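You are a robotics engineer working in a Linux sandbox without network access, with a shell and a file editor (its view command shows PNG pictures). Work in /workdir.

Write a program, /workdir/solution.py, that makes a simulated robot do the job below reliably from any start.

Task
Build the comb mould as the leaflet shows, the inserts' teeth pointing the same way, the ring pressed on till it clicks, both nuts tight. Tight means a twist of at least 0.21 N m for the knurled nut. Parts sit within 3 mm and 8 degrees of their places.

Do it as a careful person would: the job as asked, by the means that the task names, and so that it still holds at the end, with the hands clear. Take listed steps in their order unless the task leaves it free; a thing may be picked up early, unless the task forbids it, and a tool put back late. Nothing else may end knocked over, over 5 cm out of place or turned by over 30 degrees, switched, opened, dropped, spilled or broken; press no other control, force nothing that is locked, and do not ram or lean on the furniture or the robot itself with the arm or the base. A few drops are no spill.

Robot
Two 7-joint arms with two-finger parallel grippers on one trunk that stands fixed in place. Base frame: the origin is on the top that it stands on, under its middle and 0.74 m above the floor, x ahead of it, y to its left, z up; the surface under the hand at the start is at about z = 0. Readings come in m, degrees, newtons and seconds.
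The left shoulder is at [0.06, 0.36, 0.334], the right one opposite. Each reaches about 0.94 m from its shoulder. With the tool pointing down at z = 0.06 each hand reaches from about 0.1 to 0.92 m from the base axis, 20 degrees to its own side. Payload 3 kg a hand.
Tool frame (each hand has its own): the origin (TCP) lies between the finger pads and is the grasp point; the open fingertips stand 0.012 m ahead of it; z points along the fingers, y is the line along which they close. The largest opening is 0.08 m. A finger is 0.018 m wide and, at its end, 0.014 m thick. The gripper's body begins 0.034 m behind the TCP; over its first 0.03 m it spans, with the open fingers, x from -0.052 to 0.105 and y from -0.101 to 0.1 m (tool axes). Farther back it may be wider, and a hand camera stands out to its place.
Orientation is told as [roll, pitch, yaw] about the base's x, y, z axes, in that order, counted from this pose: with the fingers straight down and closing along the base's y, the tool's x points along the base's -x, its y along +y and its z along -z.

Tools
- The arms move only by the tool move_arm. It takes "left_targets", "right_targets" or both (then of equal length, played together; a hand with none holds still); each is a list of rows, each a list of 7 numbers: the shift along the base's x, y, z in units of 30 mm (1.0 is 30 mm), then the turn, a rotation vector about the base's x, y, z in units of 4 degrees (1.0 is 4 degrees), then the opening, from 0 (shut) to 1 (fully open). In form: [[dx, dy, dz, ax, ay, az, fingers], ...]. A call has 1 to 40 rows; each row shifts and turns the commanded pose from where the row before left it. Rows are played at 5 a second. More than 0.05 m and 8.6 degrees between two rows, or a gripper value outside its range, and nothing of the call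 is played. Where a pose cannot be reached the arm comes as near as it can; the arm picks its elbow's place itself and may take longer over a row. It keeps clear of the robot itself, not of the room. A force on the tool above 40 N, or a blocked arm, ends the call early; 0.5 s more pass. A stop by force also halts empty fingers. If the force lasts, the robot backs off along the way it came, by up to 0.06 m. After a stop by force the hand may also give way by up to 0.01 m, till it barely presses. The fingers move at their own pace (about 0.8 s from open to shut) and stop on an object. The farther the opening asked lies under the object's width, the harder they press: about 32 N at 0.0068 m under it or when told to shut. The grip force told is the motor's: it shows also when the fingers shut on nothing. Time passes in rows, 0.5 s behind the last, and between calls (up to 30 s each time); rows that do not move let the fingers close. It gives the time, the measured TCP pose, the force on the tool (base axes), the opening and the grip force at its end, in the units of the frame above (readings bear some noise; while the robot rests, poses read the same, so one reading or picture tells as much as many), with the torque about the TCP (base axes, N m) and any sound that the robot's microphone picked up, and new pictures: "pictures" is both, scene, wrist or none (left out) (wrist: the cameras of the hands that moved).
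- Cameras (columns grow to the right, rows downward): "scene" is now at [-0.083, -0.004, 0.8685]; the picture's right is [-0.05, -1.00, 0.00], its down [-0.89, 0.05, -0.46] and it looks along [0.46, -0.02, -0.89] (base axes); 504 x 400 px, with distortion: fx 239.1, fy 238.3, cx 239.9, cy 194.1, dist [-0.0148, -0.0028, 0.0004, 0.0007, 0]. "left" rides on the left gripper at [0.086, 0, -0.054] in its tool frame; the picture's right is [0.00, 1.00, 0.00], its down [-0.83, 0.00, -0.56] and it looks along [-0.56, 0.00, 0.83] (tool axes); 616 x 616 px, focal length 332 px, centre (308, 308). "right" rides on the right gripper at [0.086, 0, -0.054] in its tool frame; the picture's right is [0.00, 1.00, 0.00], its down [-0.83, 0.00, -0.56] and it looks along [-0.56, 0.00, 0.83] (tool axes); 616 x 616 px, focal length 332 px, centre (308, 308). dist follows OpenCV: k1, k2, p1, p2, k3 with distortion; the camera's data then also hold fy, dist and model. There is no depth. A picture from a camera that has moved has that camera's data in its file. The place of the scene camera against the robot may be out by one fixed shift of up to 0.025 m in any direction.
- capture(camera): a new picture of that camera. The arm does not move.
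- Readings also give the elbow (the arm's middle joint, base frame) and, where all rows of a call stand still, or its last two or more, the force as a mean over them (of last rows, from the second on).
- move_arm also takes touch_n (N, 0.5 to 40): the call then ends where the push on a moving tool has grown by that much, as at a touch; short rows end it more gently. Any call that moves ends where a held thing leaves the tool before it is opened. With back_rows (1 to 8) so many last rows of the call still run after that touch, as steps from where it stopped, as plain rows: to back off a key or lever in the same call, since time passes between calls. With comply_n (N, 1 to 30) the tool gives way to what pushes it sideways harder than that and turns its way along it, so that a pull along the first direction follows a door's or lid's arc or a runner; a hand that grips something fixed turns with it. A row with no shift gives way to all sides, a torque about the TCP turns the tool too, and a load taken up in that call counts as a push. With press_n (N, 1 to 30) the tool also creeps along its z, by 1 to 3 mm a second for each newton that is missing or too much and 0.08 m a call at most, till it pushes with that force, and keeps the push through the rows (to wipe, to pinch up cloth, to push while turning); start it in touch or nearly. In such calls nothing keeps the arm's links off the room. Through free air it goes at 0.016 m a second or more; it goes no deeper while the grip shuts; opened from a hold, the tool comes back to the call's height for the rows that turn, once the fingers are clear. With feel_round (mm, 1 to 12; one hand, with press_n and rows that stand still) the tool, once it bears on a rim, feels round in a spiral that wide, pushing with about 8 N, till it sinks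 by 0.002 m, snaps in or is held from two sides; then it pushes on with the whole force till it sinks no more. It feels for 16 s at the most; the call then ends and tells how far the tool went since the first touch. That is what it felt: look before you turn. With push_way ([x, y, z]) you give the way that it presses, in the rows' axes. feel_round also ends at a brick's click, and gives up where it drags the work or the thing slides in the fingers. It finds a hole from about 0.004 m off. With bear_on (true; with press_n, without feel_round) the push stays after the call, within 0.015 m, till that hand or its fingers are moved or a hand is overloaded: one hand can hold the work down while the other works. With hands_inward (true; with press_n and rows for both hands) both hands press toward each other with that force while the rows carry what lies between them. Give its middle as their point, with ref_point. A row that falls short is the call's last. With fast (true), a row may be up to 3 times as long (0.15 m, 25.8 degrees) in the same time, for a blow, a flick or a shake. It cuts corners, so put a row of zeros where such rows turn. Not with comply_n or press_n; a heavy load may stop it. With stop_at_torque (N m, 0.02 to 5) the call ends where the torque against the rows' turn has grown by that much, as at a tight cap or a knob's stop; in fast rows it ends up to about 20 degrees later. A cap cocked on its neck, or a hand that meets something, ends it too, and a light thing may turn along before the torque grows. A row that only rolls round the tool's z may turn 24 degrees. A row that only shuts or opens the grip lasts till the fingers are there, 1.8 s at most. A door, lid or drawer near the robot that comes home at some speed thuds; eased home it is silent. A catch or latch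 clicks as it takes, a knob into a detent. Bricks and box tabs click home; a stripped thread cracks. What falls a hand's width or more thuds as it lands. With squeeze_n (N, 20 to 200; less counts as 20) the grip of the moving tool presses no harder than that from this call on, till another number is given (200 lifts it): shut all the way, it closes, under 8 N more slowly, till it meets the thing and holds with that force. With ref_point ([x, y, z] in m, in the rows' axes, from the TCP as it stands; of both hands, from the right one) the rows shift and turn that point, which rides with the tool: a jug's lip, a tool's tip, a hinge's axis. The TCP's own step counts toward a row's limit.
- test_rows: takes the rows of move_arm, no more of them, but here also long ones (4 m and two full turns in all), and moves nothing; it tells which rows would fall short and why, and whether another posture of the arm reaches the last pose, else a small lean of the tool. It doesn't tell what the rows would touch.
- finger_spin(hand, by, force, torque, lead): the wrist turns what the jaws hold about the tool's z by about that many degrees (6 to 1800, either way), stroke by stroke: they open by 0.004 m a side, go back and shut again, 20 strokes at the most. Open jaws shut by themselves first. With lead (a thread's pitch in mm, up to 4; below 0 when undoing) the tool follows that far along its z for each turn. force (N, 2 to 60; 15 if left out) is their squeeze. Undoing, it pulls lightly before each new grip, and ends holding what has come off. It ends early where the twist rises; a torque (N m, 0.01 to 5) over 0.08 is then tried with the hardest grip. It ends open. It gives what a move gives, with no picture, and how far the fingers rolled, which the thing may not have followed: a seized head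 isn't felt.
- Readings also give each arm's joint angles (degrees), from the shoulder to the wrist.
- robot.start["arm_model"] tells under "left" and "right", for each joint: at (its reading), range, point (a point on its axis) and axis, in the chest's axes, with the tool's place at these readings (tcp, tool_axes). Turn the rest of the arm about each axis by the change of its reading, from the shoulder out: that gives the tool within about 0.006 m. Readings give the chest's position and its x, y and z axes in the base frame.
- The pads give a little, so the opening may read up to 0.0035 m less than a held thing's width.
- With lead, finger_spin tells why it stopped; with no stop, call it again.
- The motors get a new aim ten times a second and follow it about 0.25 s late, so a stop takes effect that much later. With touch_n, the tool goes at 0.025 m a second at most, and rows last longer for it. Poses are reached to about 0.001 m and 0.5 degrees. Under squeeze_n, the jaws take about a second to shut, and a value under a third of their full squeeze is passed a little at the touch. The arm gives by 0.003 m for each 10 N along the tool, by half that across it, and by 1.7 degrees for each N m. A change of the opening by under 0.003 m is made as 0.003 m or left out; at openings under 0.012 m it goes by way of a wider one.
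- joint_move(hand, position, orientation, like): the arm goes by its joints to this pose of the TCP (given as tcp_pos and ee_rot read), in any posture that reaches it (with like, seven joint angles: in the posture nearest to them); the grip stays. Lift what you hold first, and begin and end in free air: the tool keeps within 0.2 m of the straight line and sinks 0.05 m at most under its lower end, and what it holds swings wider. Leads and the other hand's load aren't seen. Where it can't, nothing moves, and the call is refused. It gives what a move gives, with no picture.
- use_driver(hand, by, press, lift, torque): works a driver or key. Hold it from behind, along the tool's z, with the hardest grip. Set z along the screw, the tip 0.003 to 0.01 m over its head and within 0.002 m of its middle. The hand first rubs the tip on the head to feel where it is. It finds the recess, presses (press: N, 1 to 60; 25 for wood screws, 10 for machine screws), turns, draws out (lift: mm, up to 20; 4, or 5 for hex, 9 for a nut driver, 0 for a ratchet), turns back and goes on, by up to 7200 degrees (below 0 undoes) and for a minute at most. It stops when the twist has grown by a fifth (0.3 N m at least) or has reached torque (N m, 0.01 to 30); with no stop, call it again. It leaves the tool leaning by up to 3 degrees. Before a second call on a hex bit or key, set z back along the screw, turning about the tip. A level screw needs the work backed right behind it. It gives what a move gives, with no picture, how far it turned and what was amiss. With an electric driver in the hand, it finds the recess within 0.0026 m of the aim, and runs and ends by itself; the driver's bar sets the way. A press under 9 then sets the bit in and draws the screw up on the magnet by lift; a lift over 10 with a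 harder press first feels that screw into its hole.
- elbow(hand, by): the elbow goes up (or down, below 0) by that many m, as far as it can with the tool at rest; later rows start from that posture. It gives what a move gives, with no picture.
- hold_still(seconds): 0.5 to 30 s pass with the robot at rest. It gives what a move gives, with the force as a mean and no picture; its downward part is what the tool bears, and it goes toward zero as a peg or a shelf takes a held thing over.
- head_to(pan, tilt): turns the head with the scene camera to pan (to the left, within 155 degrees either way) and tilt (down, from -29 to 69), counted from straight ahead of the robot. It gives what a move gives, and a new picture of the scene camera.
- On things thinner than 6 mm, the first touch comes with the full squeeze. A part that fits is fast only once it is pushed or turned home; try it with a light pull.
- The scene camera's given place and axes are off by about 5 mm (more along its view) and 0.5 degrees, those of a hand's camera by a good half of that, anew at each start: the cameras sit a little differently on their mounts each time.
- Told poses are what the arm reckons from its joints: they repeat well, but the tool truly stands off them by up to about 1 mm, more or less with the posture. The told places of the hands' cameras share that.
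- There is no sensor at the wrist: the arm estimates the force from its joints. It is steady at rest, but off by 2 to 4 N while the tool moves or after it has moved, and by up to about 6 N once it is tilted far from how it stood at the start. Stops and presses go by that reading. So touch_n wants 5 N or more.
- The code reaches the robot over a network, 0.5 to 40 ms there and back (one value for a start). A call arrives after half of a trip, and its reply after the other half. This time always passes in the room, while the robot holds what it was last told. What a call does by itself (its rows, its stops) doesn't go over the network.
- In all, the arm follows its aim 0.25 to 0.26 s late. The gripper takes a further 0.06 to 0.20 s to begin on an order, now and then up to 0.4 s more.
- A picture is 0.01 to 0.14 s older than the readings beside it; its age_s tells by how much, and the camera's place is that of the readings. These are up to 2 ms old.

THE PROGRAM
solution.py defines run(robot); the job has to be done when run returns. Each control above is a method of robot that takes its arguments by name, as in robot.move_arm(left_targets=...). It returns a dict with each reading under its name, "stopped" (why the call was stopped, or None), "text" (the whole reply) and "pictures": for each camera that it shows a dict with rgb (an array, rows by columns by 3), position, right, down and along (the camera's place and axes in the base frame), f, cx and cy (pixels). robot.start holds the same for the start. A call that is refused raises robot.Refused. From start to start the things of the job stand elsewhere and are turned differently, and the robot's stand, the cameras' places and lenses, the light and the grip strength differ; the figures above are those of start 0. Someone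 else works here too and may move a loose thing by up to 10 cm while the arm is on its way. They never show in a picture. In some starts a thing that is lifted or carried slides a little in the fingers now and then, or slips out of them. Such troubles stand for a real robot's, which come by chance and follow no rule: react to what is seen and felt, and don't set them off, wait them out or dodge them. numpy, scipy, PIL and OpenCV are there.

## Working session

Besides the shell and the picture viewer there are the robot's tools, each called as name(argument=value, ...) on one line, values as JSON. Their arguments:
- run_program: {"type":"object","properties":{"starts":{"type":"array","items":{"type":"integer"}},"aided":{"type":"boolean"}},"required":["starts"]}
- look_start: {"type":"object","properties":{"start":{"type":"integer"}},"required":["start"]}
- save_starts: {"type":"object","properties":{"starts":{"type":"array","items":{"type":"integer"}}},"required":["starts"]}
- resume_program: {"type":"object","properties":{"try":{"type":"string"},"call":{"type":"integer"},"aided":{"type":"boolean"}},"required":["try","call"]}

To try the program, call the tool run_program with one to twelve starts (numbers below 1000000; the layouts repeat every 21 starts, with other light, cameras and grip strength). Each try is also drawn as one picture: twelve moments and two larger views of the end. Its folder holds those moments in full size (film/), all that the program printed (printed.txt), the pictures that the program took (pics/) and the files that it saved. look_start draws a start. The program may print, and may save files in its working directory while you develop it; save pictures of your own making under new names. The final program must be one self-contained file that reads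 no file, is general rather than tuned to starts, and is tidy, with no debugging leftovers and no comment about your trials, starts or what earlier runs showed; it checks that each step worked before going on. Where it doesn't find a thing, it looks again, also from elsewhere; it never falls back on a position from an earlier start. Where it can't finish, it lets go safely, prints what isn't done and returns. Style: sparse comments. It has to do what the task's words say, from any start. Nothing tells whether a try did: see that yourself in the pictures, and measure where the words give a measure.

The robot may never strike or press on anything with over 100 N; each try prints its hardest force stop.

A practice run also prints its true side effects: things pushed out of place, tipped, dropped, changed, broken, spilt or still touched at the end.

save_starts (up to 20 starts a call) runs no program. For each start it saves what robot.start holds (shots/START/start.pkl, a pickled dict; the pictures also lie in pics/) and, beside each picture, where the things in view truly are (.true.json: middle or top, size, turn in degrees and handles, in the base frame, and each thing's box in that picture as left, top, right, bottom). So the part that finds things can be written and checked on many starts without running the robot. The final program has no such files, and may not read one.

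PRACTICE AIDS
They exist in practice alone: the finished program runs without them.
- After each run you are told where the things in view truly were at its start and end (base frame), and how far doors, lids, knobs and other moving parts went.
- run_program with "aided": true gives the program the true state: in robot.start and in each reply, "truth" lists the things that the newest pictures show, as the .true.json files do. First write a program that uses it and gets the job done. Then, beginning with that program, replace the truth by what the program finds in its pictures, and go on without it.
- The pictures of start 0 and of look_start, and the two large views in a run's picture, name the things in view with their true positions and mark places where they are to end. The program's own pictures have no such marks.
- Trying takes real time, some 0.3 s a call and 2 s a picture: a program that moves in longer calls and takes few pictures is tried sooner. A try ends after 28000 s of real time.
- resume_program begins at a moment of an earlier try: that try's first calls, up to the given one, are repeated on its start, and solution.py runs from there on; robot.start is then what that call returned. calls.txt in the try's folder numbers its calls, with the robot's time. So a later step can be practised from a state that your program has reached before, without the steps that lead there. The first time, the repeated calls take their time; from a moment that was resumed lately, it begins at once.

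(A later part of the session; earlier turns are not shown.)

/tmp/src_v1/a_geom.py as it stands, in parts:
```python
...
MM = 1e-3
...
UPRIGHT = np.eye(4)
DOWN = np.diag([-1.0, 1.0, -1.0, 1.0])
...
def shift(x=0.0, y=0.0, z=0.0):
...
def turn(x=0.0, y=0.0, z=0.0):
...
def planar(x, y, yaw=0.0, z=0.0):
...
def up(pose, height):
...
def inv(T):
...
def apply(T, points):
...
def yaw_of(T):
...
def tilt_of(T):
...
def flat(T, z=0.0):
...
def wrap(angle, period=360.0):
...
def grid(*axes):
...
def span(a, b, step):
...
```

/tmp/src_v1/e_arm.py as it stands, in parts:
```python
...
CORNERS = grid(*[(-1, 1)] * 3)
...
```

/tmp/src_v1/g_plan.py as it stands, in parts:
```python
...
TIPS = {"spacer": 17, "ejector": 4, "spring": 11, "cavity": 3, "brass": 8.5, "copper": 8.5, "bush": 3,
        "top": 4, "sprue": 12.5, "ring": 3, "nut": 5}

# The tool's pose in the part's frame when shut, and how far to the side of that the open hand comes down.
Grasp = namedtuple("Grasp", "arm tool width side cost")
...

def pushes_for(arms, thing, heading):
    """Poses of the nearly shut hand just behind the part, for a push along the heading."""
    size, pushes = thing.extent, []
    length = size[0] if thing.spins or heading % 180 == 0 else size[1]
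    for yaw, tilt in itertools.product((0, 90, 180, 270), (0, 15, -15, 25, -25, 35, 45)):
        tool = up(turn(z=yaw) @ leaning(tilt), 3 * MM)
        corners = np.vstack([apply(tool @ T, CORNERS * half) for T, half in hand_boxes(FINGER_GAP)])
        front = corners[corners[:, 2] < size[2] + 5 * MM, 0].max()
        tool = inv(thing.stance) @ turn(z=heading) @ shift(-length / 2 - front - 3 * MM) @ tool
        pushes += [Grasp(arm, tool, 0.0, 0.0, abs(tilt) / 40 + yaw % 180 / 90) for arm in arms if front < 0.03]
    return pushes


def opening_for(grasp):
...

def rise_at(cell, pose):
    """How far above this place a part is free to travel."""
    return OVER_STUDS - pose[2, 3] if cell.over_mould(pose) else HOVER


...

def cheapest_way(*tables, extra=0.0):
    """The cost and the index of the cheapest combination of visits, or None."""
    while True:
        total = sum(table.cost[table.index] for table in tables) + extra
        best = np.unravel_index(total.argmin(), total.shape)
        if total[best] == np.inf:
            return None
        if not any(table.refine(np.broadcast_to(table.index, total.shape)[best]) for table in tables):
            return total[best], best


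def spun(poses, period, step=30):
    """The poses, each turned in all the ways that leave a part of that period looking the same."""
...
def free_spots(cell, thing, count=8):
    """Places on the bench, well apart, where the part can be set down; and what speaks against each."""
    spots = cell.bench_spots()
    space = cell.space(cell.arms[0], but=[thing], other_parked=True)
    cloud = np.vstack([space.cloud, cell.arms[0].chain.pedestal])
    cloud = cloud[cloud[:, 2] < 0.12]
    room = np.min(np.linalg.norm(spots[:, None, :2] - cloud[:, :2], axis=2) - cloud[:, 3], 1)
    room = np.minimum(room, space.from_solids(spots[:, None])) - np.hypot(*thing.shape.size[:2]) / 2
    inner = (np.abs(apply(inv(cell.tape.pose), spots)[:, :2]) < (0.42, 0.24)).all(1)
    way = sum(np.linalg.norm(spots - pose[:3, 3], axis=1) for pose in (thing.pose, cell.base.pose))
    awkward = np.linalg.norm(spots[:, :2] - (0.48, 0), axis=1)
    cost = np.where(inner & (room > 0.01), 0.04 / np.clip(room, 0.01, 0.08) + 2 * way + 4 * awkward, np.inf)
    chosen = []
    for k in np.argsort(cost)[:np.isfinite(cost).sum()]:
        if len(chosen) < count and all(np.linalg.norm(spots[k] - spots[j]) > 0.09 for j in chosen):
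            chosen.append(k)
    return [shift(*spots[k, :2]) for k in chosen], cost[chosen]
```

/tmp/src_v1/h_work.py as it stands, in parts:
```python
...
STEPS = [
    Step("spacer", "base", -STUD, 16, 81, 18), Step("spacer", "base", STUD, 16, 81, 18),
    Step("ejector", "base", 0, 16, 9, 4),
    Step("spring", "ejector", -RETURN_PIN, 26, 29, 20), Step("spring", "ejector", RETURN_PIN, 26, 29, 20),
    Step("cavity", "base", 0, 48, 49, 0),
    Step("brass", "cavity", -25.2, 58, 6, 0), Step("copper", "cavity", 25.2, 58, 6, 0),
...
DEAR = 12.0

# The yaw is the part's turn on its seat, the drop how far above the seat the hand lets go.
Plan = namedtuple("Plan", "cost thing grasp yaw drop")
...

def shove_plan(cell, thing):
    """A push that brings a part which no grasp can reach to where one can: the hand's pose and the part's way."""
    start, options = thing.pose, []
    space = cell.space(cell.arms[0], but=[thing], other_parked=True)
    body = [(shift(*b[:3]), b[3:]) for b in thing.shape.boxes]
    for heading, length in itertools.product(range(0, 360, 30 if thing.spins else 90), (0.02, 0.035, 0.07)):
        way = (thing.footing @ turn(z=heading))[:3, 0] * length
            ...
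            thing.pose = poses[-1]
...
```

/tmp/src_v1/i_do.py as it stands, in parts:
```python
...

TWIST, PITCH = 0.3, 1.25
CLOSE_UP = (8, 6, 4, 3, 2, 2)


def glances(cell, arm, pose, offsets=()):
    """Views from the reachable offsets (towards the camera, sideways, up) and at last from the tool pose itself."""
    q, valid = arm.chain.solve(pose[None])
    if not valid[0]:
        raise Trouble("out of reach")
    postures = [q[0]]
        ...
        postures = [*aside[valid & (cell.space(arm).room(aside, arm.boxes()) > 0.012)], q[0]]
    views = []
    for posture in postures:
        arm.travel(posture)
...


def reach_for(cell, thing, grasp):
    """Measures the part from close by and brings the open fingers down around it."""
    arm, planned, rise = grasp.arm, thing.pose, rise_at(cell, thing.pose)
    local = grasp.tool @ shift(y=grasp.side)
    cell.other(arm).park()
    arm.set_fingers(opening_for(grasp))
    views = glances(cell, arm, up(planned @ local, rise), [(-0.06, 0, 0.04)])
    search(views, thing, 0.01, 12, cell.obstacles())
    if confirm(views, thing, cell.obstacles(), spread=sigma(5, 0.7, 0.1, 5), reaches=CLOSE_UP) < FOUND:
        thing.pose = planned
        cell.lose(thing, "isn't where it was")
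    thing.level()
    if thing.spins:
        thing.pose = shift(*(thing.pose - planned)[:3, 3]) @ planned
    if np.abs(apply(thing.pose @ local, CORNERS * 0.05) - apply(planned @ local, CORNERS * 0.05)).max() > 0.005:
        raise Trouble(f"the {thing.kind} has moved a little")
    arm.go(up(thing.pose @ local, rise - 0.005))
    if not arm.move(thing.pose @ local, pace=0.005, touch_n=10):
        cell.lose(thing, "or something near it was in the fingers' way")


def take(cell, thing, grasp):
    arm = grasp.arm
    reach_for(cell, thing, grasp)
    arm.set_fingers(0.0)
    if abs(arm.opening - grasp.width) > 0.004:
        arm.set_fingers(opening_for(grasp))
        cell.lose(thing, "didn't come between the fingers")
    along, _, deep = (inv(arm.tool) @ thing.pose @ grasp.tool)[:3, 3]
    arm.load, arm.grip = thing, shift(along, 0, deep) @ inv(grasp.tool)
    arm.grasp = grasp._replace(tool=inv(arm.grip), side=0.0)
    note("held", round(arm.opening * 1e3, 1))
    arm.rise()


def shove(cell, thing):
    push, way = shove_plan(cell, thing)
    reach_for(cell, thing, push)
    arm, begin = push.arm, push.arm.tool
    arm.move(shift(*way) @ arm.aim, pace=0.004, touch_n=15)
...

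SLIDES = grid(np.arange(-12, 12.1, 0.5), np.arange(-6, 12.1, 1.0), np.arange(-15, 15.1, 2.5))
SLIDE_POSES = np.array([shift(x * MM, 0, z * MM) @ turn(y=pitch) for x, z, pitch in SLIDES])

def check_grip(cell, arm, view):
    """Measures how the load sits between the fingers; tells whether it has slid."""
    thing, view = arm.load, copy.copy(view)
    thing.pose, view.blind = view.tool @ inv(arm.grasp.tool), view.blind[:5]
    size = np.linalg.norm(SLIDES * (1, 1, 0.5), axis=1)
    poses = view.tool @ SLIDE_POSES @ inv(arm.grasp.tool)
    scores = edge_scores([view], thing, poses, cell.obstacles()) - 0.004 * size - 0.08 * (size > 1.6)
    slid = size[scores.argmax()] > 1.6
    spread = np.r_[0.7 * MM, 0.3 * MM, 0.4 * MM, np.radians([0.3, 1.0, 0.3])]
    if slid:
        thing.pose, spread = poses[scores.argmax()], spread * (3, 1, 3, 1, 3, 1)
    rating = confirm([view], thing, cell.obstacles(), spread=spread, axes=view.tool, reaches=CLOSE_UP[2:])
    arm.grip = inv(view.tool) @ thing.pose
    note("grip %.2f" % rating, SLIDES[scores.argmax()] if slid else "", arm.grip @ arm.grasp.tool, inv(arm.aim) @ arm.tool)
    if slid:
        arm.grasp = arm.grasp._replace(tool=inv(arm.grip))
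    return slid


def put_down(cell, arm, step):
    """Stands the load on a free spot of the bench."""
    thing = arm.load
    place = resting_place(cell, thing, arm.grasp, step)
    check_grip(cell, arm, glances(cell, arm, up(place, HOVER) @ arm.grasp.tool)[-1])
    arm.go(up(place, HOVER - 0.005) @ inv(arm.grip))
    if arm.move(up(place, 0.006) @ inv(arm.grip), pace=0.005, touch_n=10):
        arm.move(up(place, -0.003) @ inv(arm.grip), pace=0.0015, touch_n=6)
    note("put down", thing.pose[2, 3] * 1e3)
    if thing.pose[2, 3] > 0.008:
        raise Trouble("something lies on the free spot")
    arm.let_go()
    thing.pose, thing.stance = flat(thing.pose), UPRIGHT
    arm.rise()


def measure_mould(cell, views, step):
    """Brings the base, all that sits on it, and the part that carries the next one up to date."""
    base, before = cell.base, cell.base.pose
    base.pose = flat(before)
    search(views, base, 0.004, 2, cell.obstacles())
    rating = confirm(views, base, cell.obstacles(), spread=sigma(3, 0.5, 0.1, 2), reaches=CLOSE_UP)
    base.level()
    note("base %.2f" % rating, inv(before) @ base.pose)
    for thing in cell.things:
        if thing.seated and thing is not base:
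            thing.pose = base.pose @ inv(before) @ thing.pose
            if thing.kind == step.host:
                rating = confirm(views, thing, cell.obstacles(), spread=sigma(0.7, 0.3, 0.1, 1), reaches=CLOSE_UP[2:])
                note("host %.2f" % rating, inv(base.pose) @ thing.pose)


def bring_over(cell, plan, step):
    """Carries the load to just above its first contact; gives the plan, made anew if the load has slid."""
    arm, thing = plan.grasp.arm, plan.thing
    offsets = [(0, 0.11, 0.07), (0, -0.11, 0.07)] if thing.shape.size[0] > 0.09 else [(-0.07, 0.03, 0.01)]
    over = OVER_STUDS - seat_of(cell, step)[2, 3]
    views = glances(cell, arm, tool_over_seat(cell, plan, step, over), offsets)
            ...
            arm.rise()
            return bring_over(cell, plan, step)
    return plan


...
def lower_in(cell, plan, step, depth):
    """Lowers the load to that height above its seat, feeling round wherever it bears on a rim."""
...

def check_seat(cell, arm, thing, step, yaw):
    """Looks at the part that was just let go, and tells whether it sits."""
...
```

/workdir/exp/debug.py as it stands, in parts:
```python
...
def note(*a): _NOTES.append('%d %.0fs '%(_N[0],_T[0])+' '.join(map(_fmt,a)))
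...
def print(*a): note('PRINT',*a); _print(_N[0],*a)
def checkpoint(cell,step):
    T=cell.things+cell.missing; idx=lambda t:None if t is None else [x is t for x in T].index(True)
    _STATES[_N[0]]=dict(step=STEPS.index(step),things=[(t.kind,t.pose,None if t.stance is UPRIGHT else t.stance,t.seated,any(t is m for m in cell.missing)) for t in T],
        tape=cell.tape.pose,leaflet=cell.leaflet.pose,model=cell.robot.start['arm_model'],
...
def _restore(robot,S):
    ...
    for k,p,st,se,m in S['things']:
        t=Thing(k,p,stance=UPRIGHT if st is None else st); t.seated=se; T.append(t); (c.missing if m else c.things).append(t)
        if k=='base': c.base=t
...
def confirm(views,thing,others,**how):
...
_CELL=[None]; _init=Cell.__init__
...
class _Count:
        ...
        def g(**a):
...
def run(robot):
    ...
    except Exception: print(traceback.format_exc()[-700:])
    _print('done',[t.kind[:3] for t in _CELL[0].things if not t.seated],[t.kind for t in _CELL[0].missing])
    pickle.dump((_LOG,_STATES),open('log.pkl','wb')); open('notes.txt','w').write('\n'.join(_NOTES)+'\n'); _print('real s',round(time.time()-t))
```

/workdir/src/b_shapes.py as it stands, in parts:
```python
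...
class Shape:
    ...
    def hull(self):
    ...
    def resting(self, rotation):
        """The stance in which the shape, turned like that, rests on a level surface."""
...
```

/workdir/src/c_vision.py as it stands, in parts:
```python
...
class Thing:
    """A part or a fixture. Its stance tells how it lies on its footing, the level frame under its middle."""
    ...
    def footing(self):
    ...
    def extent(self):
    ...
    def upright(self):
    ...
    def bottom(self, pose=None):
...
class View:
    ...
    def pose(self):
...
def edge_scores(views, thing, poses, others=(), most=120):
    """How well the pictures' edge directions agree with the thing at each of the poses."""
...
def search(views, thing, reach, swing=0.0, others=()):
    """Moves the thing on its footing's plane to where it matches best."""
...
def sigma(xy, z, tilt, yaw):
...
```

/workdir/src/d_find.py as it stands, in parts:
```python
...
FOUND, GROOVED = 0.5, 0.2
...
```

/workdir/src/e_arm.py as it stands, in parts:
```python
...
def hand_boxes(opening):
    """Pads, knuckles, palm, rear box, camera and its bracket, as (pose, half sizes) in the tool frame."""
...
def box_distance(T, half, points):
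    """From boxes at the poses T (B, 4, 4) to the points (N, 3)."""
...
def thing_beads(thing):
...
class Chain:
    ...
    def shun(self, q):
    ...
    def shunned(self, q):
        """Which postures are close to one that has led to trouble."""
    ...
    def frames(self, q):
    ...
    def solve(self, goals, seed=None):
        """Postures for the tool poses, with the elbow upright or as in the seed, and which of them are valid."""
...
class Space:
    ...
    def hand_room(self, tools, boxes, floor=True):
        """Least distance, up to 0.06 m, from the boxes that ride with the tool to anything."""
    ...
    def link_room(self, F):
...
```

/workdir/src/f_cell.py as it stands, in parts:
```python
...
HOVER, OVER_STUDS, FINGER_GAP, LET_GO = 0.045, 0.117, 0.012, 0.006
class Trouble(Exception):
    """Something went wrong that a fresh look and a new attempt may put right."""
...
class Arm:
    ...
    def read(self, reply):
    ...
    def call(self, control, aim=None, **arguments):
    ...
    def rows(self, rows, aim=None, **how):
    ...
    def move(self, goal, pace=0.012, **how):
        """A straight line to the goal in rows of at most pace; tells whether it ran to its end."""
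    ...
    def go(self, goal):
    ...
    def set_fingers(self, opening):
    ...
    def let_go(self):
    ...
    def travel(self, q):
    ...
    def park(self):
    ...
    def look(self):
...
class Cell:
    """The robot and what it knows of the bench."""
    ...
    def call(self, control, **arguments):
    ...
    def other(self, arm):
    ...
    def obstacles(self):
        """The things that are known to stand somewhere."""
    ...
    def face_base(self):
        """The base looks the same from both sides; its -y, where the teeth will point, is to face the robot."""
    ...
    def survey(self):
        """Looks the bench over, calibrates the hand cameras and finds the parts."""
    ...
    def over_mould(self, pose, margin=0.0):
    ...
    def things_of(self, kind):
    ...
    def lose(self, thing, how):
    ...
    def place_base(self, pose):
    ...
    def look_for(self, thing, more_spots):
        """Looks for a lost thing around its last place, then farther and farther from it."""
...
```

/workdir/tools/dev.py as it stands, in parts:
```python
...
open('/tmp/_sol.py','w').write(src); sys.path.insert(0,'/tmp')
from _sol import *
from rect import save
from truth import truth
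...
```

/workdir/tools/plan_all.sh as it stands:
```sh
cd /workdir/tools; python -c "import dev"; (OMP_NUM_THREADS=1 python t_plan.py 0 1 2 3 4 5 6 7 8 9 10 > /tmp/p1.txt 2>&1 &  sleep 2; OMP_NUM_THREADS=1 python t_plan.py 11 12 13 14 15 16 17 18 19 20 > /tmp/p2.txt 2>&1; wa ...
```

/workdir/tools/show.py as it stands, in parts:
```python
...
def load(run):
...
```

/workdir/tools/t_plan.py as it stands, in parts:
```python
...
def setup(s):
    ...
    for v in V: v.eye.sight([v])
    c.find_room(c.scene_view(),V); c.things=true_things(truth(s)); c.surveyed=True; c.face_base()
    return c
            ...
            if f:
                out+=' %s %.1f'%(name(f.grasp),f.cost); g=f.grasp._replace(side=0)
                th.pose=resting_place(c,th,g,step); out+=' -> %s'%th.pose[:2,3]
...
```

```bash
cd /workdir && python - <<'E'
def sub(f,a,b):
    s=open(f).read(); assert a in s,(f,a); open(f,'w').write(s.replace(a,b))
def cut(f,a,b,new):
    s=open(f).read(); i=s.index(a); j=s.index(b,i) if b else len(s); open(f,'w').write(s[:i]+new+s[j:])
f='src/g_plan.py'
cut(f,"# The tool's pose in the part's frame",'def pushes_for','''LEANS = (0, 15, -15, 25, -25, 35, -35, 45, 55)

# The tool's pose in the part's frame when shut, how far to the side of that the open hand comes down,
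# and the stance in which the part is set down again.
Grasp = namedtuple("Grasp", "arm tool width side cost stance", defaults=[UPRIGHT])


def lowest(boxes, tools):
    return np.min([apply(tools @ T, CORNERS * half)[..., 2].min(-1) for T, half in boxes], 0)


def leaning(tilt):
    """The tool leaning about the line along which it closes, with its lowest corner at z = 0."""
    tool = turn(y=tilt) @ DOWN
    return up(tool, -lowest(hand_boxes(0.0)[:1], tool))


def hand_fits(thing, tools, width, stance):
    """With which of the tool poses, given in the part's frame, is the hand clear of the part and of the bench?"""
    boxes, body = hand_boxes(width), apply(inv(thing.pose), thing_beads(thing)[:, :3])
    clear = np.min([box_distance(tools @ T, half, body).min(1) for T, half in boxes[4:]], 0) > 2 * MM
    return clear & (lowest(boxes, stance @ tools) > 1.5 * MM)


def with_sides(arms, grasp):
    return [grasp._replace(arm=arm, side=side * MM, cost=grasp.cost + abs(side) / 5)
            for arm in arms for side in (0, 9, -9)]


def grasps_for(arms, thing, fetching):
    """Grasps for an upright part; for fetching they may lean and lie off its middle."""
    size, tips, grasps = thing.extent, TIPS[thing.kind] * MM, []
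    yaws, tilts, offsets = (0, 180), (0,), (0, 0.12, -0.12) if thing.kind == "ejector" else (0,)
    if fetching:
        tips = np.clip(size[2] - 11 * MM, 2 * MM, tips)
        yaws, tilts, offsets = (0, 90, 180, 270), LEANS, (0, 0.12, -0.12, 0.24, -0.24)
    elif thing.kind == "spacer":
        yaws, tilts, offsets = (90, 270), (0, 28), (0, 0.24)
    if thing.spins:
        yaws, offsets = (0,), (0,)
    for yaw, tilt, offset in itertools.product(yaws, tilts, offsets):
        length, width = size[:2] if yaw % 180 == 0 else size[1::-1]
        tool = turn(z=yaw) @ shift(offset * length, 0, tips) @ leaning(tilt)
        if width < 0.06 and hand_fits(thing, tool[None], width, UPRIGHT)[0]:
            grasp = Grasp(None, tool, width, 0.0, abs(tilt) / (40 if tilt > 0 else 25) + abs(offset) * length / 0.03)
            grasps += with_sides(arms, grasp) if fetching else [grasp._replace(arm=arm) for arm in arms]
    return grasps


def pad_share(thing, tools):
    """How much of a firm hold the pads get on the part from each of the tool poses, up to 1."""
    middle, half = np.split(thing.shape.boxes[0], 2)
    if thing.shape.round:
        half = half * Z
    else:
        half = half * (np.abs(tools[0, :3, 1]) < 0.5)
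    core = middle + grid(*[span(-h, h, MM) for h in half])
    x, _, z = np.moveaxis(apply(inv(tools), core), -1, 0)
    count = ((np.abs(x) < 8 * MM) & (z > -5 * MM) & (z < 11 * MM)).sum(1)
    return np.minimum(count / (9 if thing.shape.round else 120), 1)


def turning_grasps(arms, thing):
    """Grasps for a fallen part, which turn it towards upright about the line along which the fingers close."""
    shape, now, grasps = thing.shape, tilt_of(thing.stance), []
    for yaw, tilt in itertools.product((0,) if thing.spins else range(0, 360, 180 if shape.round else 90), LEANS):
        lying = turn(z=-yaw) @ thing.stance
        length, width, height = np.ptp(apply(lying, shape.hull()), axis=0)
        places = grid(span(-0.6 * length, 0.6 * length, max(1.5 * MM, length / 20)), [0], span(2 * MM, height, height / 8))
        tools = np.array([inv(lying) @ shift(*place) @ leaning(tilt) for place in places])
        hold = pad_share(thing, tools)
        tools, hold = tools[hold > 0.4], hold[hold > 0.4]
        if width > 0.06 or not len(tools):
            continue
        cost = 3 * (1 - hold) + np.linalg.norm(tools[:, :3, 3] - shape.boxes[0, :3], axis=1) / 0.03
        cost[~hand_fits(thing, tools, width, thing.stance)] = np.inf
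        for then, way in itertools.product(shape.tilts, (1, -1)):
            stance = shape.resting(turn(y=way * (now - then)) @ lying)
            lean = tilt + way * (now - then)
            if then < now + 1 and abs(tilt_of(stance) - then) < 1 and min(LEANS) - 6 < lean < max(LEANS) + 6:
                total = np.where(hand_fits(thing, tools, width, stance), cost, np.inf)
                if total.min() < np.inf:
                    total += (abs(tilt) + abs(lean)) / 60 + then / 8
                    grasps += with_sides(arms, Grasp(None, tools[total.argmin()], width, 0.0, total.min(), stance))
    return grasps


def fetch_grasps(arms, thing):
    return grasps_for(arms, thing, True) if thing.upright else turning_grasps(arms, thing)


''')
sub(f,'"ring": 3, "nut": 5}\n\nLEANS','"ring": 3, "nut": 5}\nLEANS')
cut(f,'def rise_at','def cheapest_way','''def rise_at(cell, thing, pose):
    """How far above this place the part is free to travel."""
    return OVER_STUDS - thing.bottom(pose) if cell.over_mould(pose) else HOVER


class Visits:
    """What it costs to bring a hand down to each place with each grasp: guessed first, worked out on demand.

    With most_drop the part is set down, and may be let go that far above the place; without, it is picked up.
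    """

    def __init__(self, cell, thing, places, grasps, most_drop=None):
        self.picking, self.most_drop, self.grasps = most_drop is None, most_drop or 0.0, grasps
        self.rise = rise_at(cell, thing, places.reshape(-1, 4, 4)[0])
        self.spaces = {arm: cell.space(arm, but=[thing], other_parked=True) for arm in cell.arms}
        self.tools = places[..., None, :, :] @ np.array([g.tool @ shift(y=g.side * self.picking) for g in grasps])
        shape = self.tools.shape[:-2]
        self.cost, self.drop, self.q = np.full(shape, np.inf), np.full(shape, np.nan), np.zeros((*shape, 2, 7))
        for arm in {g.arm for g in grasps}:
            own = np.broadcast_to([g.arm is arm for g in grasps], shape)
            above, high = arm.chain.solve(up(self.tools[own], self.rise))
            below, low = arm.chain.solve(self.tools[own], above)
            self.q[own] = q = np.stack([above, below], 1)
            play = np.minimum(q - arm.chain.low, arm.chain.high - q).min((1, 2))
            valid = high & low & (np.abs(above - below).max(1) < 1.2)
            self.cost[own] = np.where(valid, 0.03 / (np.abs(play) + 0.03) + 1.0 + 8 * arm.chain.shunned(above), np.inf)
        if self.picking:
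            self.cost += [g.cost + 0.2 * g.arm.parked for g in grasps]

    def entry(self, index):
        """This table's entry for an index into tables that are broadcast together."""
        return tuple(k % n for k, n in zip(index[-self.cost.ndim:], self.cost.shape))

    def refine(self, k):
        """Puts the room around hand and arm into a guessed cost; tells whether that was still to do."""
        if not np.isnan(self.drop[k]):
            return False
        grasp = self.grasps[k[-1]]
        space, boxes = self.spaces[grasp.arm], hand_boxes(opening_for(grasp) if self.picking else grasp.width + LET_GO)
        heights = np.r_[span(0, self.most_drop, 0.002), span(self.most_drop, self.rise, 0.012)]
        poses = np.array([up(self.tools[k], h) for h in heights])
        pads = boxes[:2] + hand_boxes(grasp.width)[:2] * bool(grasp.side)
        room = np.minimum(space.hand_room(poses, pads, floor=False), space.hand_room(poses, boxes[2:]))
        room = np.minimum.accumulate(room[::-1])[::-1]
        costs = np.where((room > 1.4 * MM) & (heights <= self.most_drop), 0.005 / np.maximum(room, MM) + heights / 0.006, np.inf)
        links = space.link_room(space.chain.frames(self.q[k])).min() if costs.min() < np.inf else 0.0
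        self.cost[k] += costs.min() + 0.015 / links - 1.0 if links > 0.003 else np.inf
        self.drop[k] = heights[costs.argmin()]
        return True


''')
sub(f,'sum(table.cost[table.index] for','sum(table.cost for')
sub(f,'table.refine(np.broadcast_to(table.index, total.shape)[best])','table.refine(table.entry(best))')
sub(f,'np.hypot(*thing.shape.size[:2]) / 2','np.linalg.norm(thing.shape.size) / 2')

f='src/h_work.py'
cut(f,"# The yaw is the part's turn",'def shove_plan','''# The part's pose as it is taken, its turn on its seat, and how far above the seat the hand lets go.
Plan = namedtuple("Plan", "cost thing pose grasp yaw drop", defaults=[None, None])


def seat_of(cell, step):
    host = cell.things_of(step.host)[0]
    place = inv(cell.base.pose) @ host.pose
    yaw = 0.0 if host.spins else wrap(yaw_of(place), 180)
    return cell.base.pose @ planar(*place[:2, 3], yaw) @ shift(step.x * MM, 0, step.z * MM)


def like_poses(thing, pose):
    return spun([pose], 0, 15) if thing.spins else pose[None]


def seat_visits(cell, thing, step, grasps):
    seats = spun([seat_of(cell, step)], thing.shape.period, 15)
    return seats, Visits(cell, thing, seats, grasps, step.drop * MM)


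def direct_plan(cell, thing, step, held=None):
    """How to bring the part to its seat with one grasp: any good one, or the one it is held with."""
    if not thing.upright:
        return None
    grasps, poses = [held] if held else grasps_for(cell.arms, thing, False), like_poses(thing, thing.pose)
    seats, put = seat_visits(cell, thing, step, grasps)
    way = cheapest_way(put, extra=np.zeros((1, 1, 1))) if held else cheapest_way(put, Visits(cell, thing, poses[:, None], grasps))
    if way is None:
        return None
    cost, (p, s, g) = way
    return Plan(cost, thing, poses[p], grasps[g], yaw_of(inv(seats[0]) @ seats[s]), put.drop[s, g])


def fetch_plan(cell, thing):
    """How to get hold of the part at all, to set it down somewhere handier."""
    grasps, poses = fetch_grasps(cell.arms, thing), like_poses(thing, thing.pose)
    way = cheapest_way(Visits(cell, thing, poses, grasps)) if grasps else None
    return way and Plan(way[0], thing, poses[way[1][0]], grasps[way[1][1]])


def resting_place(cell, thing, held, step):
    """Where to set the held part down so that the next grasp brings it to its seat, or nearer to upright."""
    spots, costs = free_spots(cell, thing)
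    places = spun(spots, 0)[:, None] @ held.stance
    extra = np.repeat(costs, len(places) // len(spots))[:, None, None]
    put, rested = Visits(cell, thing, places, [held], 0.0), Thing(thing.kind, held.stance, stance=held.stance)
    grasps = grasps_for(cell.arms, rested, False) if rested.upright else turning_grasps(cell.arms, rested)
    grasps = sorted((g for g in grasps if not g.side), key=lambda g: g.cost)[:16]
    onward = [Visits(cell, thing, places, grasps)] if grasps else []
    if rested.upright:
        onward.append(seat_visits(cell, thing, step, grasps)[1])
    way = cheapest_way(put, *onward, extra=extra) or cheapest_way(put, extra=extra)
    if way is None:
        raise Trouble(f"no free place for the {thing.kind}")
    return places[way[1][0], 0]


''')
sub(f,'''    for heading, length in itertools.product(range(0, 360, 30 if thing.spins else 90), (0.02, 0.035, 0.07)):''','''    for heading, length in itertools.product(range(0, 360, 30 if thing.spins else 90), (0.02, 0.035, 0.07)):''')

f='src/i_do.py'
cut(f,'def reach_for','def shove','''def reach_for(cell, thing, grasp):
    """Measures the part from close by and brings the open fingers down around it."""
    arm, planned, rise = grasp.arm, thing.pose, rise_at(cell, thing, thing.pose)
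    local = grasp.tool @ shift(y=grasp.side)
    cell.other(arm).park()
    arm.set_fingers(opening_for(grasp))
    views = glances(cell, arm, up(planned @ local, rise), [(-0.06, 0, 0.04)])
    search(views, thing, 0.01, 12, cell.obstacles())
    spread = sigma(5, 0.7, 0.1, 5) if thing.footing[2, 3] < 0.005 else sigma(5, 1, 2, 5)
    if confirm(views, thing, cell.obstacles(), spread=spread, reaches=CLOSE_UP) < FOUND:
        thing.pose = planned
        cell.lose(thing, "isn't where it was")
    thing.level()
    if thing.spins:
        thing.pose = shift(*(thing.pose - planned)[:3, 3]) @ planned
    if np.abs(apply(thing.pose @ local, CORNERS * 0.05) - apply(planned @ local, CORNERS * 0.05)).max() > 0.005:
        raise Trouble(f"the {thing.kind} has moved a little")
    above = arm.q
    arm.go(up(thing.pose @ local, rise - 0.005))
    if not arm.move(thing.pose @ local, pace=0.005, touch_n=10):
        arm.chain.shun(above)
        cell.lose(thing, "or something near it was in the fingers' way")


def take(cell, plan):
    arm, thing, grasp = plan.grasp.arm, plan.thing, plan.grasp
    thing.pose = plan.pose
    reach_for(cell, thing, grasp)
    arm.set_fingers(0.0)
    note("held", round(arm.opening * 1e3, 1), round(grasp.width * 1e3, 1))
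    if abs(arm.opening - grasp.width) > 0.004:
        arm.set_fingers(opening_for(grasp))
        cell.lose(thing, "didn't come between the fingers")
    along, _, deep = (inv(arm.tool) @ thing.pose @ grasp.tool)[:3, 3]
    arm.load, arm.grip = thing, shift(along, 0, deep) @ inv(grasp.tool)
    arm.grasp = grasp._replace(tool=inv(arm.grip), side=0.0)


''')
cut(f,'SLIDES = grid','def measure_mould','''def check_grip(cell, arm, view):
    """Measures how the load sits between the fingers; tells whether it has slid."""
    thing, view = arm.load, copy.copy(view)
    thing.pose, view.blind = view.tool @ inv(arm.grasp.tool), view.blind[:5]
    sway = 0.0 if thing.shape.round else 1.0
    slides = grid(span(-2 - 8 * sway, 2 + 8 * sway, 0.5), span(-4, 14, 0.5), span(-15 * sway, 15 * sway, 2.5))
    level = view.tool @ turn(y=-np.degrees(np.arcsin(-view.tool[2, 0])))
    poses = level @ np.array([shift(x * MM, 0, z * MM) @ turn(y=pitch) for x, z, pitch in slides]) @ inv(level) @ thing.pose
    size = np.linalg.norm(slides * (2, 1, 0.7), axis=1)
    scores = edge_scores([view], thing, poses, cell.obstacles()) - 0.004 * size - 0.08 * (size > 2.3)
    slid = size[scores.argmax()] > 2.3
    spread = np.r_[0.7 * MM, 0.3 * MM, 0.4 * MM, np.radians([0.3, 1.0, 0.3])]
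    if slid:
        thing.pose, spread = poses[scores.argmax()], spread * (1, 1, 3, 1, 1 + 2 * sway, 1)
    rating = confirm([view], thing, cell.obstacles(), spread=spread, axes=view.tool, reaches=CLOSE_UP[2:])
    arm.grip = inv(view.tool) @ thing.pose
    note("grip %.2f" % rating, slides[scores.argmax()] if slid else "", arm.grip @ arm.grasp.tool)
    if slid:
        arm.grasp = arm.grasp._replace(tool=inv(arm.grip))
    return slid


def put_down(cell, arm, step):
    """Sets the load down on a free spot of the bench."""
    thing, turned = arm.load, not arm.load.upright
    arm.rise()
    place = resting_place(cell, thing, arm.grasp, step)
    arm.travel(posture_for(arm, up(place, HOVER) @ inv(arm.grip)))
    above = arm.q
    if arm.move(up(place, 0.012) @ inv(arm.grip), pace=0.005, touch_n=10):
        arm.move(up(place, -0.004) @ inv(arm.grip), pace=0.002, touch_n=6)
    height = thing.pose[2, 3] - place[2, 3]
    note("put down", height * 1e3, place[:3, 3] * 1e3)
    if height > 0.012:
        arm.chain.shun(above)
        raise Trouble("something lies on the free spot")
    arm.let_go()
    thing.pose, thing.stance = up(thing.pose, -height), arm.grasp.stance
    thing.level()
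    thing.lost = turned
    arm.rise(max(HOVER, thing.extent[2] + 0.01))


''')
sub(f,'''def glances(cell, arm, pose, offsets=()):''','''def posture_for(arm, pose):
    q, valid = arm.chain.solve(pose[None])
    if not valid[0]:
        raise Trouble(f"a place is out of the {arm.name} arm's reach")
    return q[0]


def glances(cell, arm, pose, offsets):''')
cut(f,'''    q, valid = arm.chain.solve(pose[None])
    if not valid[0]:
        raise Trouble("out of reach")''','''    views = []
    for posture in postures''','''    q = posture_for(arm, pose)
    aside, valid = arm.chain.solve(np.array([shift(*d) @ pose for d in apply(turn(z=yaw_of(pose)), np.array(offsets))]), q)
    postures = [*aside[valid & (cell.space(arm).room(aside, arm.boxes()) > 0.012)], q]
''')
cut(f,'def measure_mould','def bring_over','''def measure_mould(cell, views, step):
    """Brings the base, all that sits on it, and the part that carries the next one up to date."""
    base = copy.copy(cell.base)
    others = [thing for thing in cell.obstacles() if thing is not cell.base]
    search(views, base, 0.004, 2, others)
    rating = confirm(views, base, others, spread=sigma(3, 0.5, 0.1, 2), reaches=CLOSE_UP)
    base.level()
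    note("base %.2f" % rating, inv(cell.base.pose) @ base.pose)
    if rating < FOUND:
        cell.base.lost = True
        raise Trouble("the base isn't where it was")
    cell.place_base(base.pose)
    host = cell.things_of(step.host)[0]
    if host is not cell.base:
        rating = confirm(views, host, cell.obstacles(), spread=sigma(0.7, 0.3, 0.1, 1), reaches=CLOSE_UP[2:])
        note("host %.2f" % rating, inv(base.pose) @ host.pose)


''')
sub(f,'''    arm, thing = plan.grasp.arm, plan.thing
    offsets = [(0, 0.11''','''    arm, thing = plan.grasp.arm, plan.thing
    arm.rise()
    offsets = [(0, 0.11''')
sub(f,'''            arm.rise()
            return bring_over''','''            return bring_over''')
cut(f,'def check_seat',None,'''def sits(cell, thing, step):
    """Is the part on its seat? If so it is noted as seated."""
    seats = spun([seat_of(cell, step)], thing.shape.period or 360)
    seat = max(seats, key=lambda pose: pose[:2, 0] @ thing.pose[:2, 0])
    error = inv(seat) @ thing.pose
    thing.seated = bool(np.abs(error[:3, 3]).max() < 2 * MM and tilt_of(error) < 4 and (thing.spins or abs(yaw_of(error)) < 5))
    note("SEAT", thing.seated, error)
    if thing.seated:
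        thing.pose = seat @ flat(error)
    return thing.seated


def check_seat(cell, arm, thing, step, yaw):
    """Looks at the part that was just let go, and tells whether it sits."""
    thing.lost = True
    arm.rise()
    views = [arm.look(), *glances(cell, arm, arm.aim, [(-0.03, 0.05, 0.02), (-0.03, -0.05, 0.02)], back=False)]
    measure_mould(cell, views, step)
    thing.pose = seat = seat_of(cell, step) @ turn(z=yaw)
    poses = np.array([up(seat, height * MM) for height in span(-1, step.lead + 2, 0.5)])
    thing.pose = poses[edge_scores(views, thing, poses, cell.obstacles()).argmax()]
    rating = confirm(views, thing, cell.obstacles(), spread=sigma(1, 1, 2, 3), reaches=CLOSE_UP)
    note("seen %.2f" % rating)
    if rating < 0.9 * FOUND:
        cell.lose(thing, "isn't on its seat")
    thing.lost = False
    return sits(cell, thing, step)


def press_ring(cell, arm):
    """Pushes the ring down, harder each time, till it is heard to click."""
    for force in (14, 22, 30, 30):
        if not cell.clicks:
            arm.rows(np.zeros((12, 6)), press_n=force)
            note("press", force, arm.tool[2, 3] * 1e3, cell.clicks)
    return bool(cell.clicks)


def run_down(cell, arm, step):
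    """Spins the nut down its stud; tells whether it has taken the twist."""
    arm.load = None
    axis = up(seat_of(cell, step) @ inv(arm.grip), 0.002)[:3, 3]
    axis[:2] = arm.tool[:2, 3]
    for _ in range(7):
        reply = arm.call("finger_spin", hand=arm.name, by=1800, force=20, torque=TWIST, lead=PITCH)
        note("spun", (arm.tool[:3, 3] - axis) * 1e3, arm.force, reply["fingers rolled"], reply["stopped"])
        arm.fingers = arm.grasp.width + FINGER_GAP
        if "torque asked for" in (reply["stopped"] or ""):
            return True
        arm.go(shift(*axis - arm.tool[:3, 3]) @ arm.tool)
    return False


def started(cell, thing, step):
    """Is it a ring or a nut that is on already, and needs only to be made fast?"""
    error = inv(seat_of(cell, step)) @ thing.pose
    return step.kind in FASTENED and np.hypot(*error[:2, 3]) < 3 * MM and error[2, 3] < 9 * MM and tilt_of(error) < 10


def set_in(cell, plan, step):
    arm, thing = plan.grasp.arm, plan.thing
    if not started(cell, thing, step):
        plan = bring_over(cell, plan, step)
        cell.clicks = 0
        lower_in(cell, plan, step, FASTENED.get(step.kind, plan.drop))
    fast = press_ring(cell, arm) if step.kind == "ring" else run_down(cell, arm, step) if step.kind == "nut" else True
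    arm.let_go()
    thing.seated = check_seat(cell, arm, thing, step, plan.yaw) and fast
    return thing.seated


def advance(cell, step):
    """Makes one move towards the step; tells whether the step is done."""
    seat_line = np.array([up(seat_of(cell, step), h * MM)[:3, 3] for h in span(0, step.lead, 4)])
    if cell.base.lost:
        cell.look_for(cell.base, seat_line)
        return False
    for arm in cell.arms:
        if arm.load:
            put_down(cell, arm, step)
        arm.rise()
    checkpoint(cell, step)
    loose = [thing for thing in cell.things_of(step.kind) if not thing.seated]
    for thing in loose:
        if thing.lost:
            cell.look_for(thing, seat_line)
            if step.kind not in FASTENED and sits(cell, thing, step):
                return True
    loose = [t for t in loose if cell.over_mould(t.pose)] or [t for t in loose if not t.upright] or loose
    direct = min(filter(None, (direct_plan(cell, thing, step) for thing in loose)), key=lambda p: p.cost, default=None)
    fetch = None
    if direct is None or direct.cost > DEAR and not started(cell, direct.thing, step):
        fetch = min(filter(None, (fetch_plan(cell, thing) for thing in loose)), key=lambda p: p.cost, default=None)
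    plan = fetch or direct
    note("==", step.kind, "shove" if plan is None else ("fetch" if fetch else "direct", plan.grasp.arm.name, round(float(plan.cost), 1), plan.drop, int(np.degrees(np.arcsin((plan.pose @ plan.grasp.tool)[2, 0])))))
    if plan is None:
        shove(cell, loose[0])
        return False
    take(cell, plan)
    return not fetch and set_in(cell, plan, step)


def attempt(action, tries):
    """Repeats the action till it tells of success."""
    for _ in range(tries):
        try:
            if action():
                return True
        except Trouble as trouble:
            print(f"Trying again: {trouble}.")
    return False


def withdraw(cell):
    for arm in cell.arms:
        if arm.load:
            put_down(cell, arm, next(step for step in STEPS if step.kind == arm.load.kind))
        arm.rise()
        arm.park()
    return True


def build(cell, steps):
    left = list(itertools.dropwhile(lambda step: attempt(lambda: advance(cell, step), 14), steps))
    attempt(lambda: withdraw(cell), 4)
    print("Not done: " + ", ".join(step.kind for step in left) + "." if left else "The mould is built.")


def run(robot):
    cell = Cell(robot)
    cell.survey()
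    build(cell, STEPS)
''')
sub(f,'def glances(cell, arm, pose, offsets):','def glances(cell, arm, pose, offsets, back=True):')
sub(f,'> 0.012)], q]','> 0.012)]] + [q] * back')
sub(f,'TWIST, PITCH = 0.3, 1.25\n','TWIST, PITCH = 0.3, 1.25\n# How far above its seat a part that has to be made fast comes to rest.\nFASTENED = {"ring": 0.003, "nut": 0.007}\n')
E
cat > /tmp/e.py <<'E'
def sub(f,a,b):
    s=open(f).read(); assert a in s,(f,a); open(f,'w').write(s.replace(a,b))
def cut(f,a,b,new):
    s=open(f).read(); i=s.index(a); j=s.index(b,i) if b else len(s); open(f,'w').write(s[:i]+new+s[j:])
E
cp /tmp/e.py tools/ed.py; cd tools; python - <<'E'
from ed import *
f='../exp/debug.py'
sub(f,"T=cell.things+cell.missing;","T=cell.things;")
sub(f,"(t.kind,t.pose,None if t.stance is UPRIGHT else t.stance,t.seated,any(t is m for m in cell.missing))","(t.kind,t.pose,t.stance,t.seated,t.lost)")
sub(f,"(c.missing if m else c.things).append(t)","c.things.append(t); t.lost=m")
sub(f,"[t.kind for t in _CELL[0].missing]","[t.kind for t in _CELL[0].things if t.lost]")
sub('dev.py',"from _sol import *\n","import _sol\nfrom _sol import *\n_sol.note=lambda *a:print(*a) if os.environ.get('NOTE') else None\n")
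sub('t_plan.py',"c.surveyed=True; c.face_base()","c.surveyed=True; c.base=c.things_of('base')[0]; c.base.seated=True; c.face_base()")
sub('t_plan.py',"g=f.grasp._replace(side=0)","g=f.grasp._replace(side=0); th.pose=f.pose")
E
cat plan_all.sh; time bash plan_all.sh 2>&1 | cut -c1-420
```

```text
cd /workdir/tools; python -c "import dev"; (OMP_NUM_THREADS=1 python t_plan.py 0 1 2 3 4 5 6 7 8 9 10 > /tmp/p1.txt 2>&1 &  sleep 2; OMP_NUM_THREADS=1 python t_plan.py 11 12 13 14 15 16 17 18 19 20 > /tmp/p2.txt 2>&1; wait); cat /tmp/p1.txt /tmp/p2.txt | sed -E 's/ [a-z]{3,4}:[lr][0-9.]+(t[0-9]+)?(d[0-9]+)?//g' | cut -c1-420
0  [cavi [0.3  0.12] SHOVE r t0 s0 [-0.   -0.04  0.  ] r t0 s0 0.5 -> [0.28 0.01]](10s) [copp [0.14 0.2 ] NOFETCH] NONE [top [0.74 0.26] l t35 s0 2.3 -> [0.28 0.01]] [ring [ 0.86 -0.05] r t25 s0 1.3 -> [ 0.56 -0.11]] [nut [0.82 0.05] l t14 s0 1.1 -> [ 0.52 -0.11]] 19
1  [top [0.81 0.3 ] l t25 s9 4.3 -> [0.3  0.05]] [spru [0.85 0.  ] l t35 s0 1.4 -> [ 0.65 -0.11]] [ring [0.84 0.1 ] l t14 s0 1.1 -> [0.61 0.01]] 6
2  [spri [0.37 0.38] r t14 s0 1.3 -> [0.29 0.17]] [bras [0.35 0.44] l t14 s0 1.1 -> [0.29 0.17]] [copp [0.26 0.31] r t14 s0 1.5 -> [0.29 0.21]] 6
3  [copp [0.07 0.09] r t-25 s0 4.7 -> [0.33 0.09]] [top [0.8  0.28] l t14 s0 3.7 -> [ 0.49 -0.18]] [ring [ 0.84 -0.18] r t14 s0 0.9 -> [ 0.53 -0.14]] 7
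4  [top [0.76 0.11] l t0 s0 0.5 -> [ 0.41 -0.06]] [spru [0.78 0.21] l t14 s0 1.4 -> [ 0.45 -0.02]] 4
5  [spac [0.17 0.23] l t45 s0 2.8 -> [ 0.36 -0.14]] [bras [ 0.52 -0.07] r t0 s0 0.6 -> [ 0.32 -0.1 ]] [copp [ 0.08 -0.1 ] r t-14 s0 1.8 -> [ 0.32 -0.1 ]] 7
6  [bras [0.24 0.33] r t25 s0 1.5 -> [0.43 0.19]] [nut [ 0.4  -0.25] l t-14 s0 1.5 -> [0.49 0.08]] 4
7  [bush [0.9  0.23] l t45 s0 4.3 -> [ 0.49 -0.06]] [ring [ 0.82 -0.03] r t14 s0 1.0 -> [ 0.45 -0.06]] [nut [ 0.9  -0.11] r t35 s0 1.5 -> [ 0.49 -0.06]] 5
8  [spri [0.11 0.06] r t25 s0 1.3 -> [0.33 0.02]] [spri [ 0.15 -0.07] l t14 s0 1.1 -> [0.33 0.02]] [cavi [0.31 0.16] SHOVE r t0 s0 [-0.07 -0.    0.  ] r t14 s0 2.6 -> [0.3  0.06]](7s) [copp [ 0.16 -0.21] l t-14 s0 1.3 -> [0.33 0.02]] [spru [ 0.87 -0.02] r t35 s0 1.8 -> [ 0.49 -0.11]] [nut [0.72 0.25] l t25 s0 1.6 -> [ 0.49 -0.11]] 17
9  [spri [0.11 0.05] r t25 s0 1.5 -> [0.45 0.02]] [bush [ 0.87 -0.05] r t35 s0 2.0 -> [0.49 0.02]] [top [0.85 0.15] l t14 s0 1.1 -> [0.41 0.02]] [spru [ 0.79 -0.03] r t14 s0 1.1 -> [0.49 0.02]] [ring [ 0.84 -0.11] r t14 s0 1.0 -> [ 0.49 -0.02]] 7
10  [spac [0.45 0.47] l t0 s0 0.5 -> [0.51 0.39]] [bras [0.34 0.4 ] r t14 s0 1.3 -> [0.48 0.19]] [bush [ 0.34 -0.25] l t-14 s0 1.4 -> [0.46 0.05]] [ring [ 0.15 -0.28] NOFETCH] NONE 9
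11  [bush [0.83 0.03] l t14 s0 1.2 -> [ 0.64 -0.07]] [bush [0.9  0.13] l t45 s0 2.3 -> [ 0.64 -0.07]] 5
12  [spri [0.49 0.52] l t0 s0 0.7 -> [0.41 0.05]] 3
13  [spac [0.09 0.06] r t35 s0 1.7 -> [ 0.22 -0.04]] [bras [0.12 0.13] r t14 s0 1.2 -> [0.28 0.18]] 6
14  [cavi [0.19 0.16] r t14 s0 3.2 -> [0.24 0.01]] [bras [ 0.1  -0.02] l t45 s9 4.4 -> [0.24 0.01]] [bush [ 0.81 -0.02] r t14 s0 1.0 -> [ 0.51 -0.07]] 7
15  [cavi [0.55 0.36] SHOVE l t-14 s0 [-0.02 -0.    0.  ] l t0 s0 1.5 -> [ 0.65 -0.03]] 8
16  [bras [0.2  0.33] r t45 s0 2.9 -> [0.46 0.11]] [nut [ 0.12 -0.22] l t-14 s0 1.6 -> [0.46 0.05]] [nut [0.12 0.04] r t25 s0 1.5 -> [0.46 0.11]] 6
17  [ejec [ 0.11 -0.2 ] r t45 s0 3.3 -> [ 0.51 -0.18]] [bras [ 0.21 -0.26] l t0 s0 1.4 -> [ 0.55 -0.06]] [bush [0.84 0.05] l t14 s0 1.4 -> [ 0.47 -0.06]] 6
18  [cavi [0.21 0.15] r t25 s0 2.2 -> [0.21 0.06]] [copp [0.38 0.14] r t0 s0 0.9 -> [0.33 0.06]] [ring [0.88 0.24] l t25 s0 1.7 -> [ 0.49 -0.1 ]] [nut [ 0.87 -0.1 ] r t25 s0 1.2 -> [ 0.53 -0.1 ]] 6
19  [copp [0.27 0.17] r t0 s0 0.7 -> [0.37 0.01]] [top [0.85 0.2 ] l t14 s0 2.1 -> [0.81 0.13]] 4
20  [cavi [0.18 0.23] r t25 s0 1.9 -> [0.34 0.02]] [bras [0.46 0.14] r t14 s0 2.1 -> [0.38 0.02]] [bush [0.85 0.03] l t25 s0 1.9 -> [ 0.49 -0.1 ]] 5
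real	2m47.558s
user	4m42.455s
sys	0m6.436s
```

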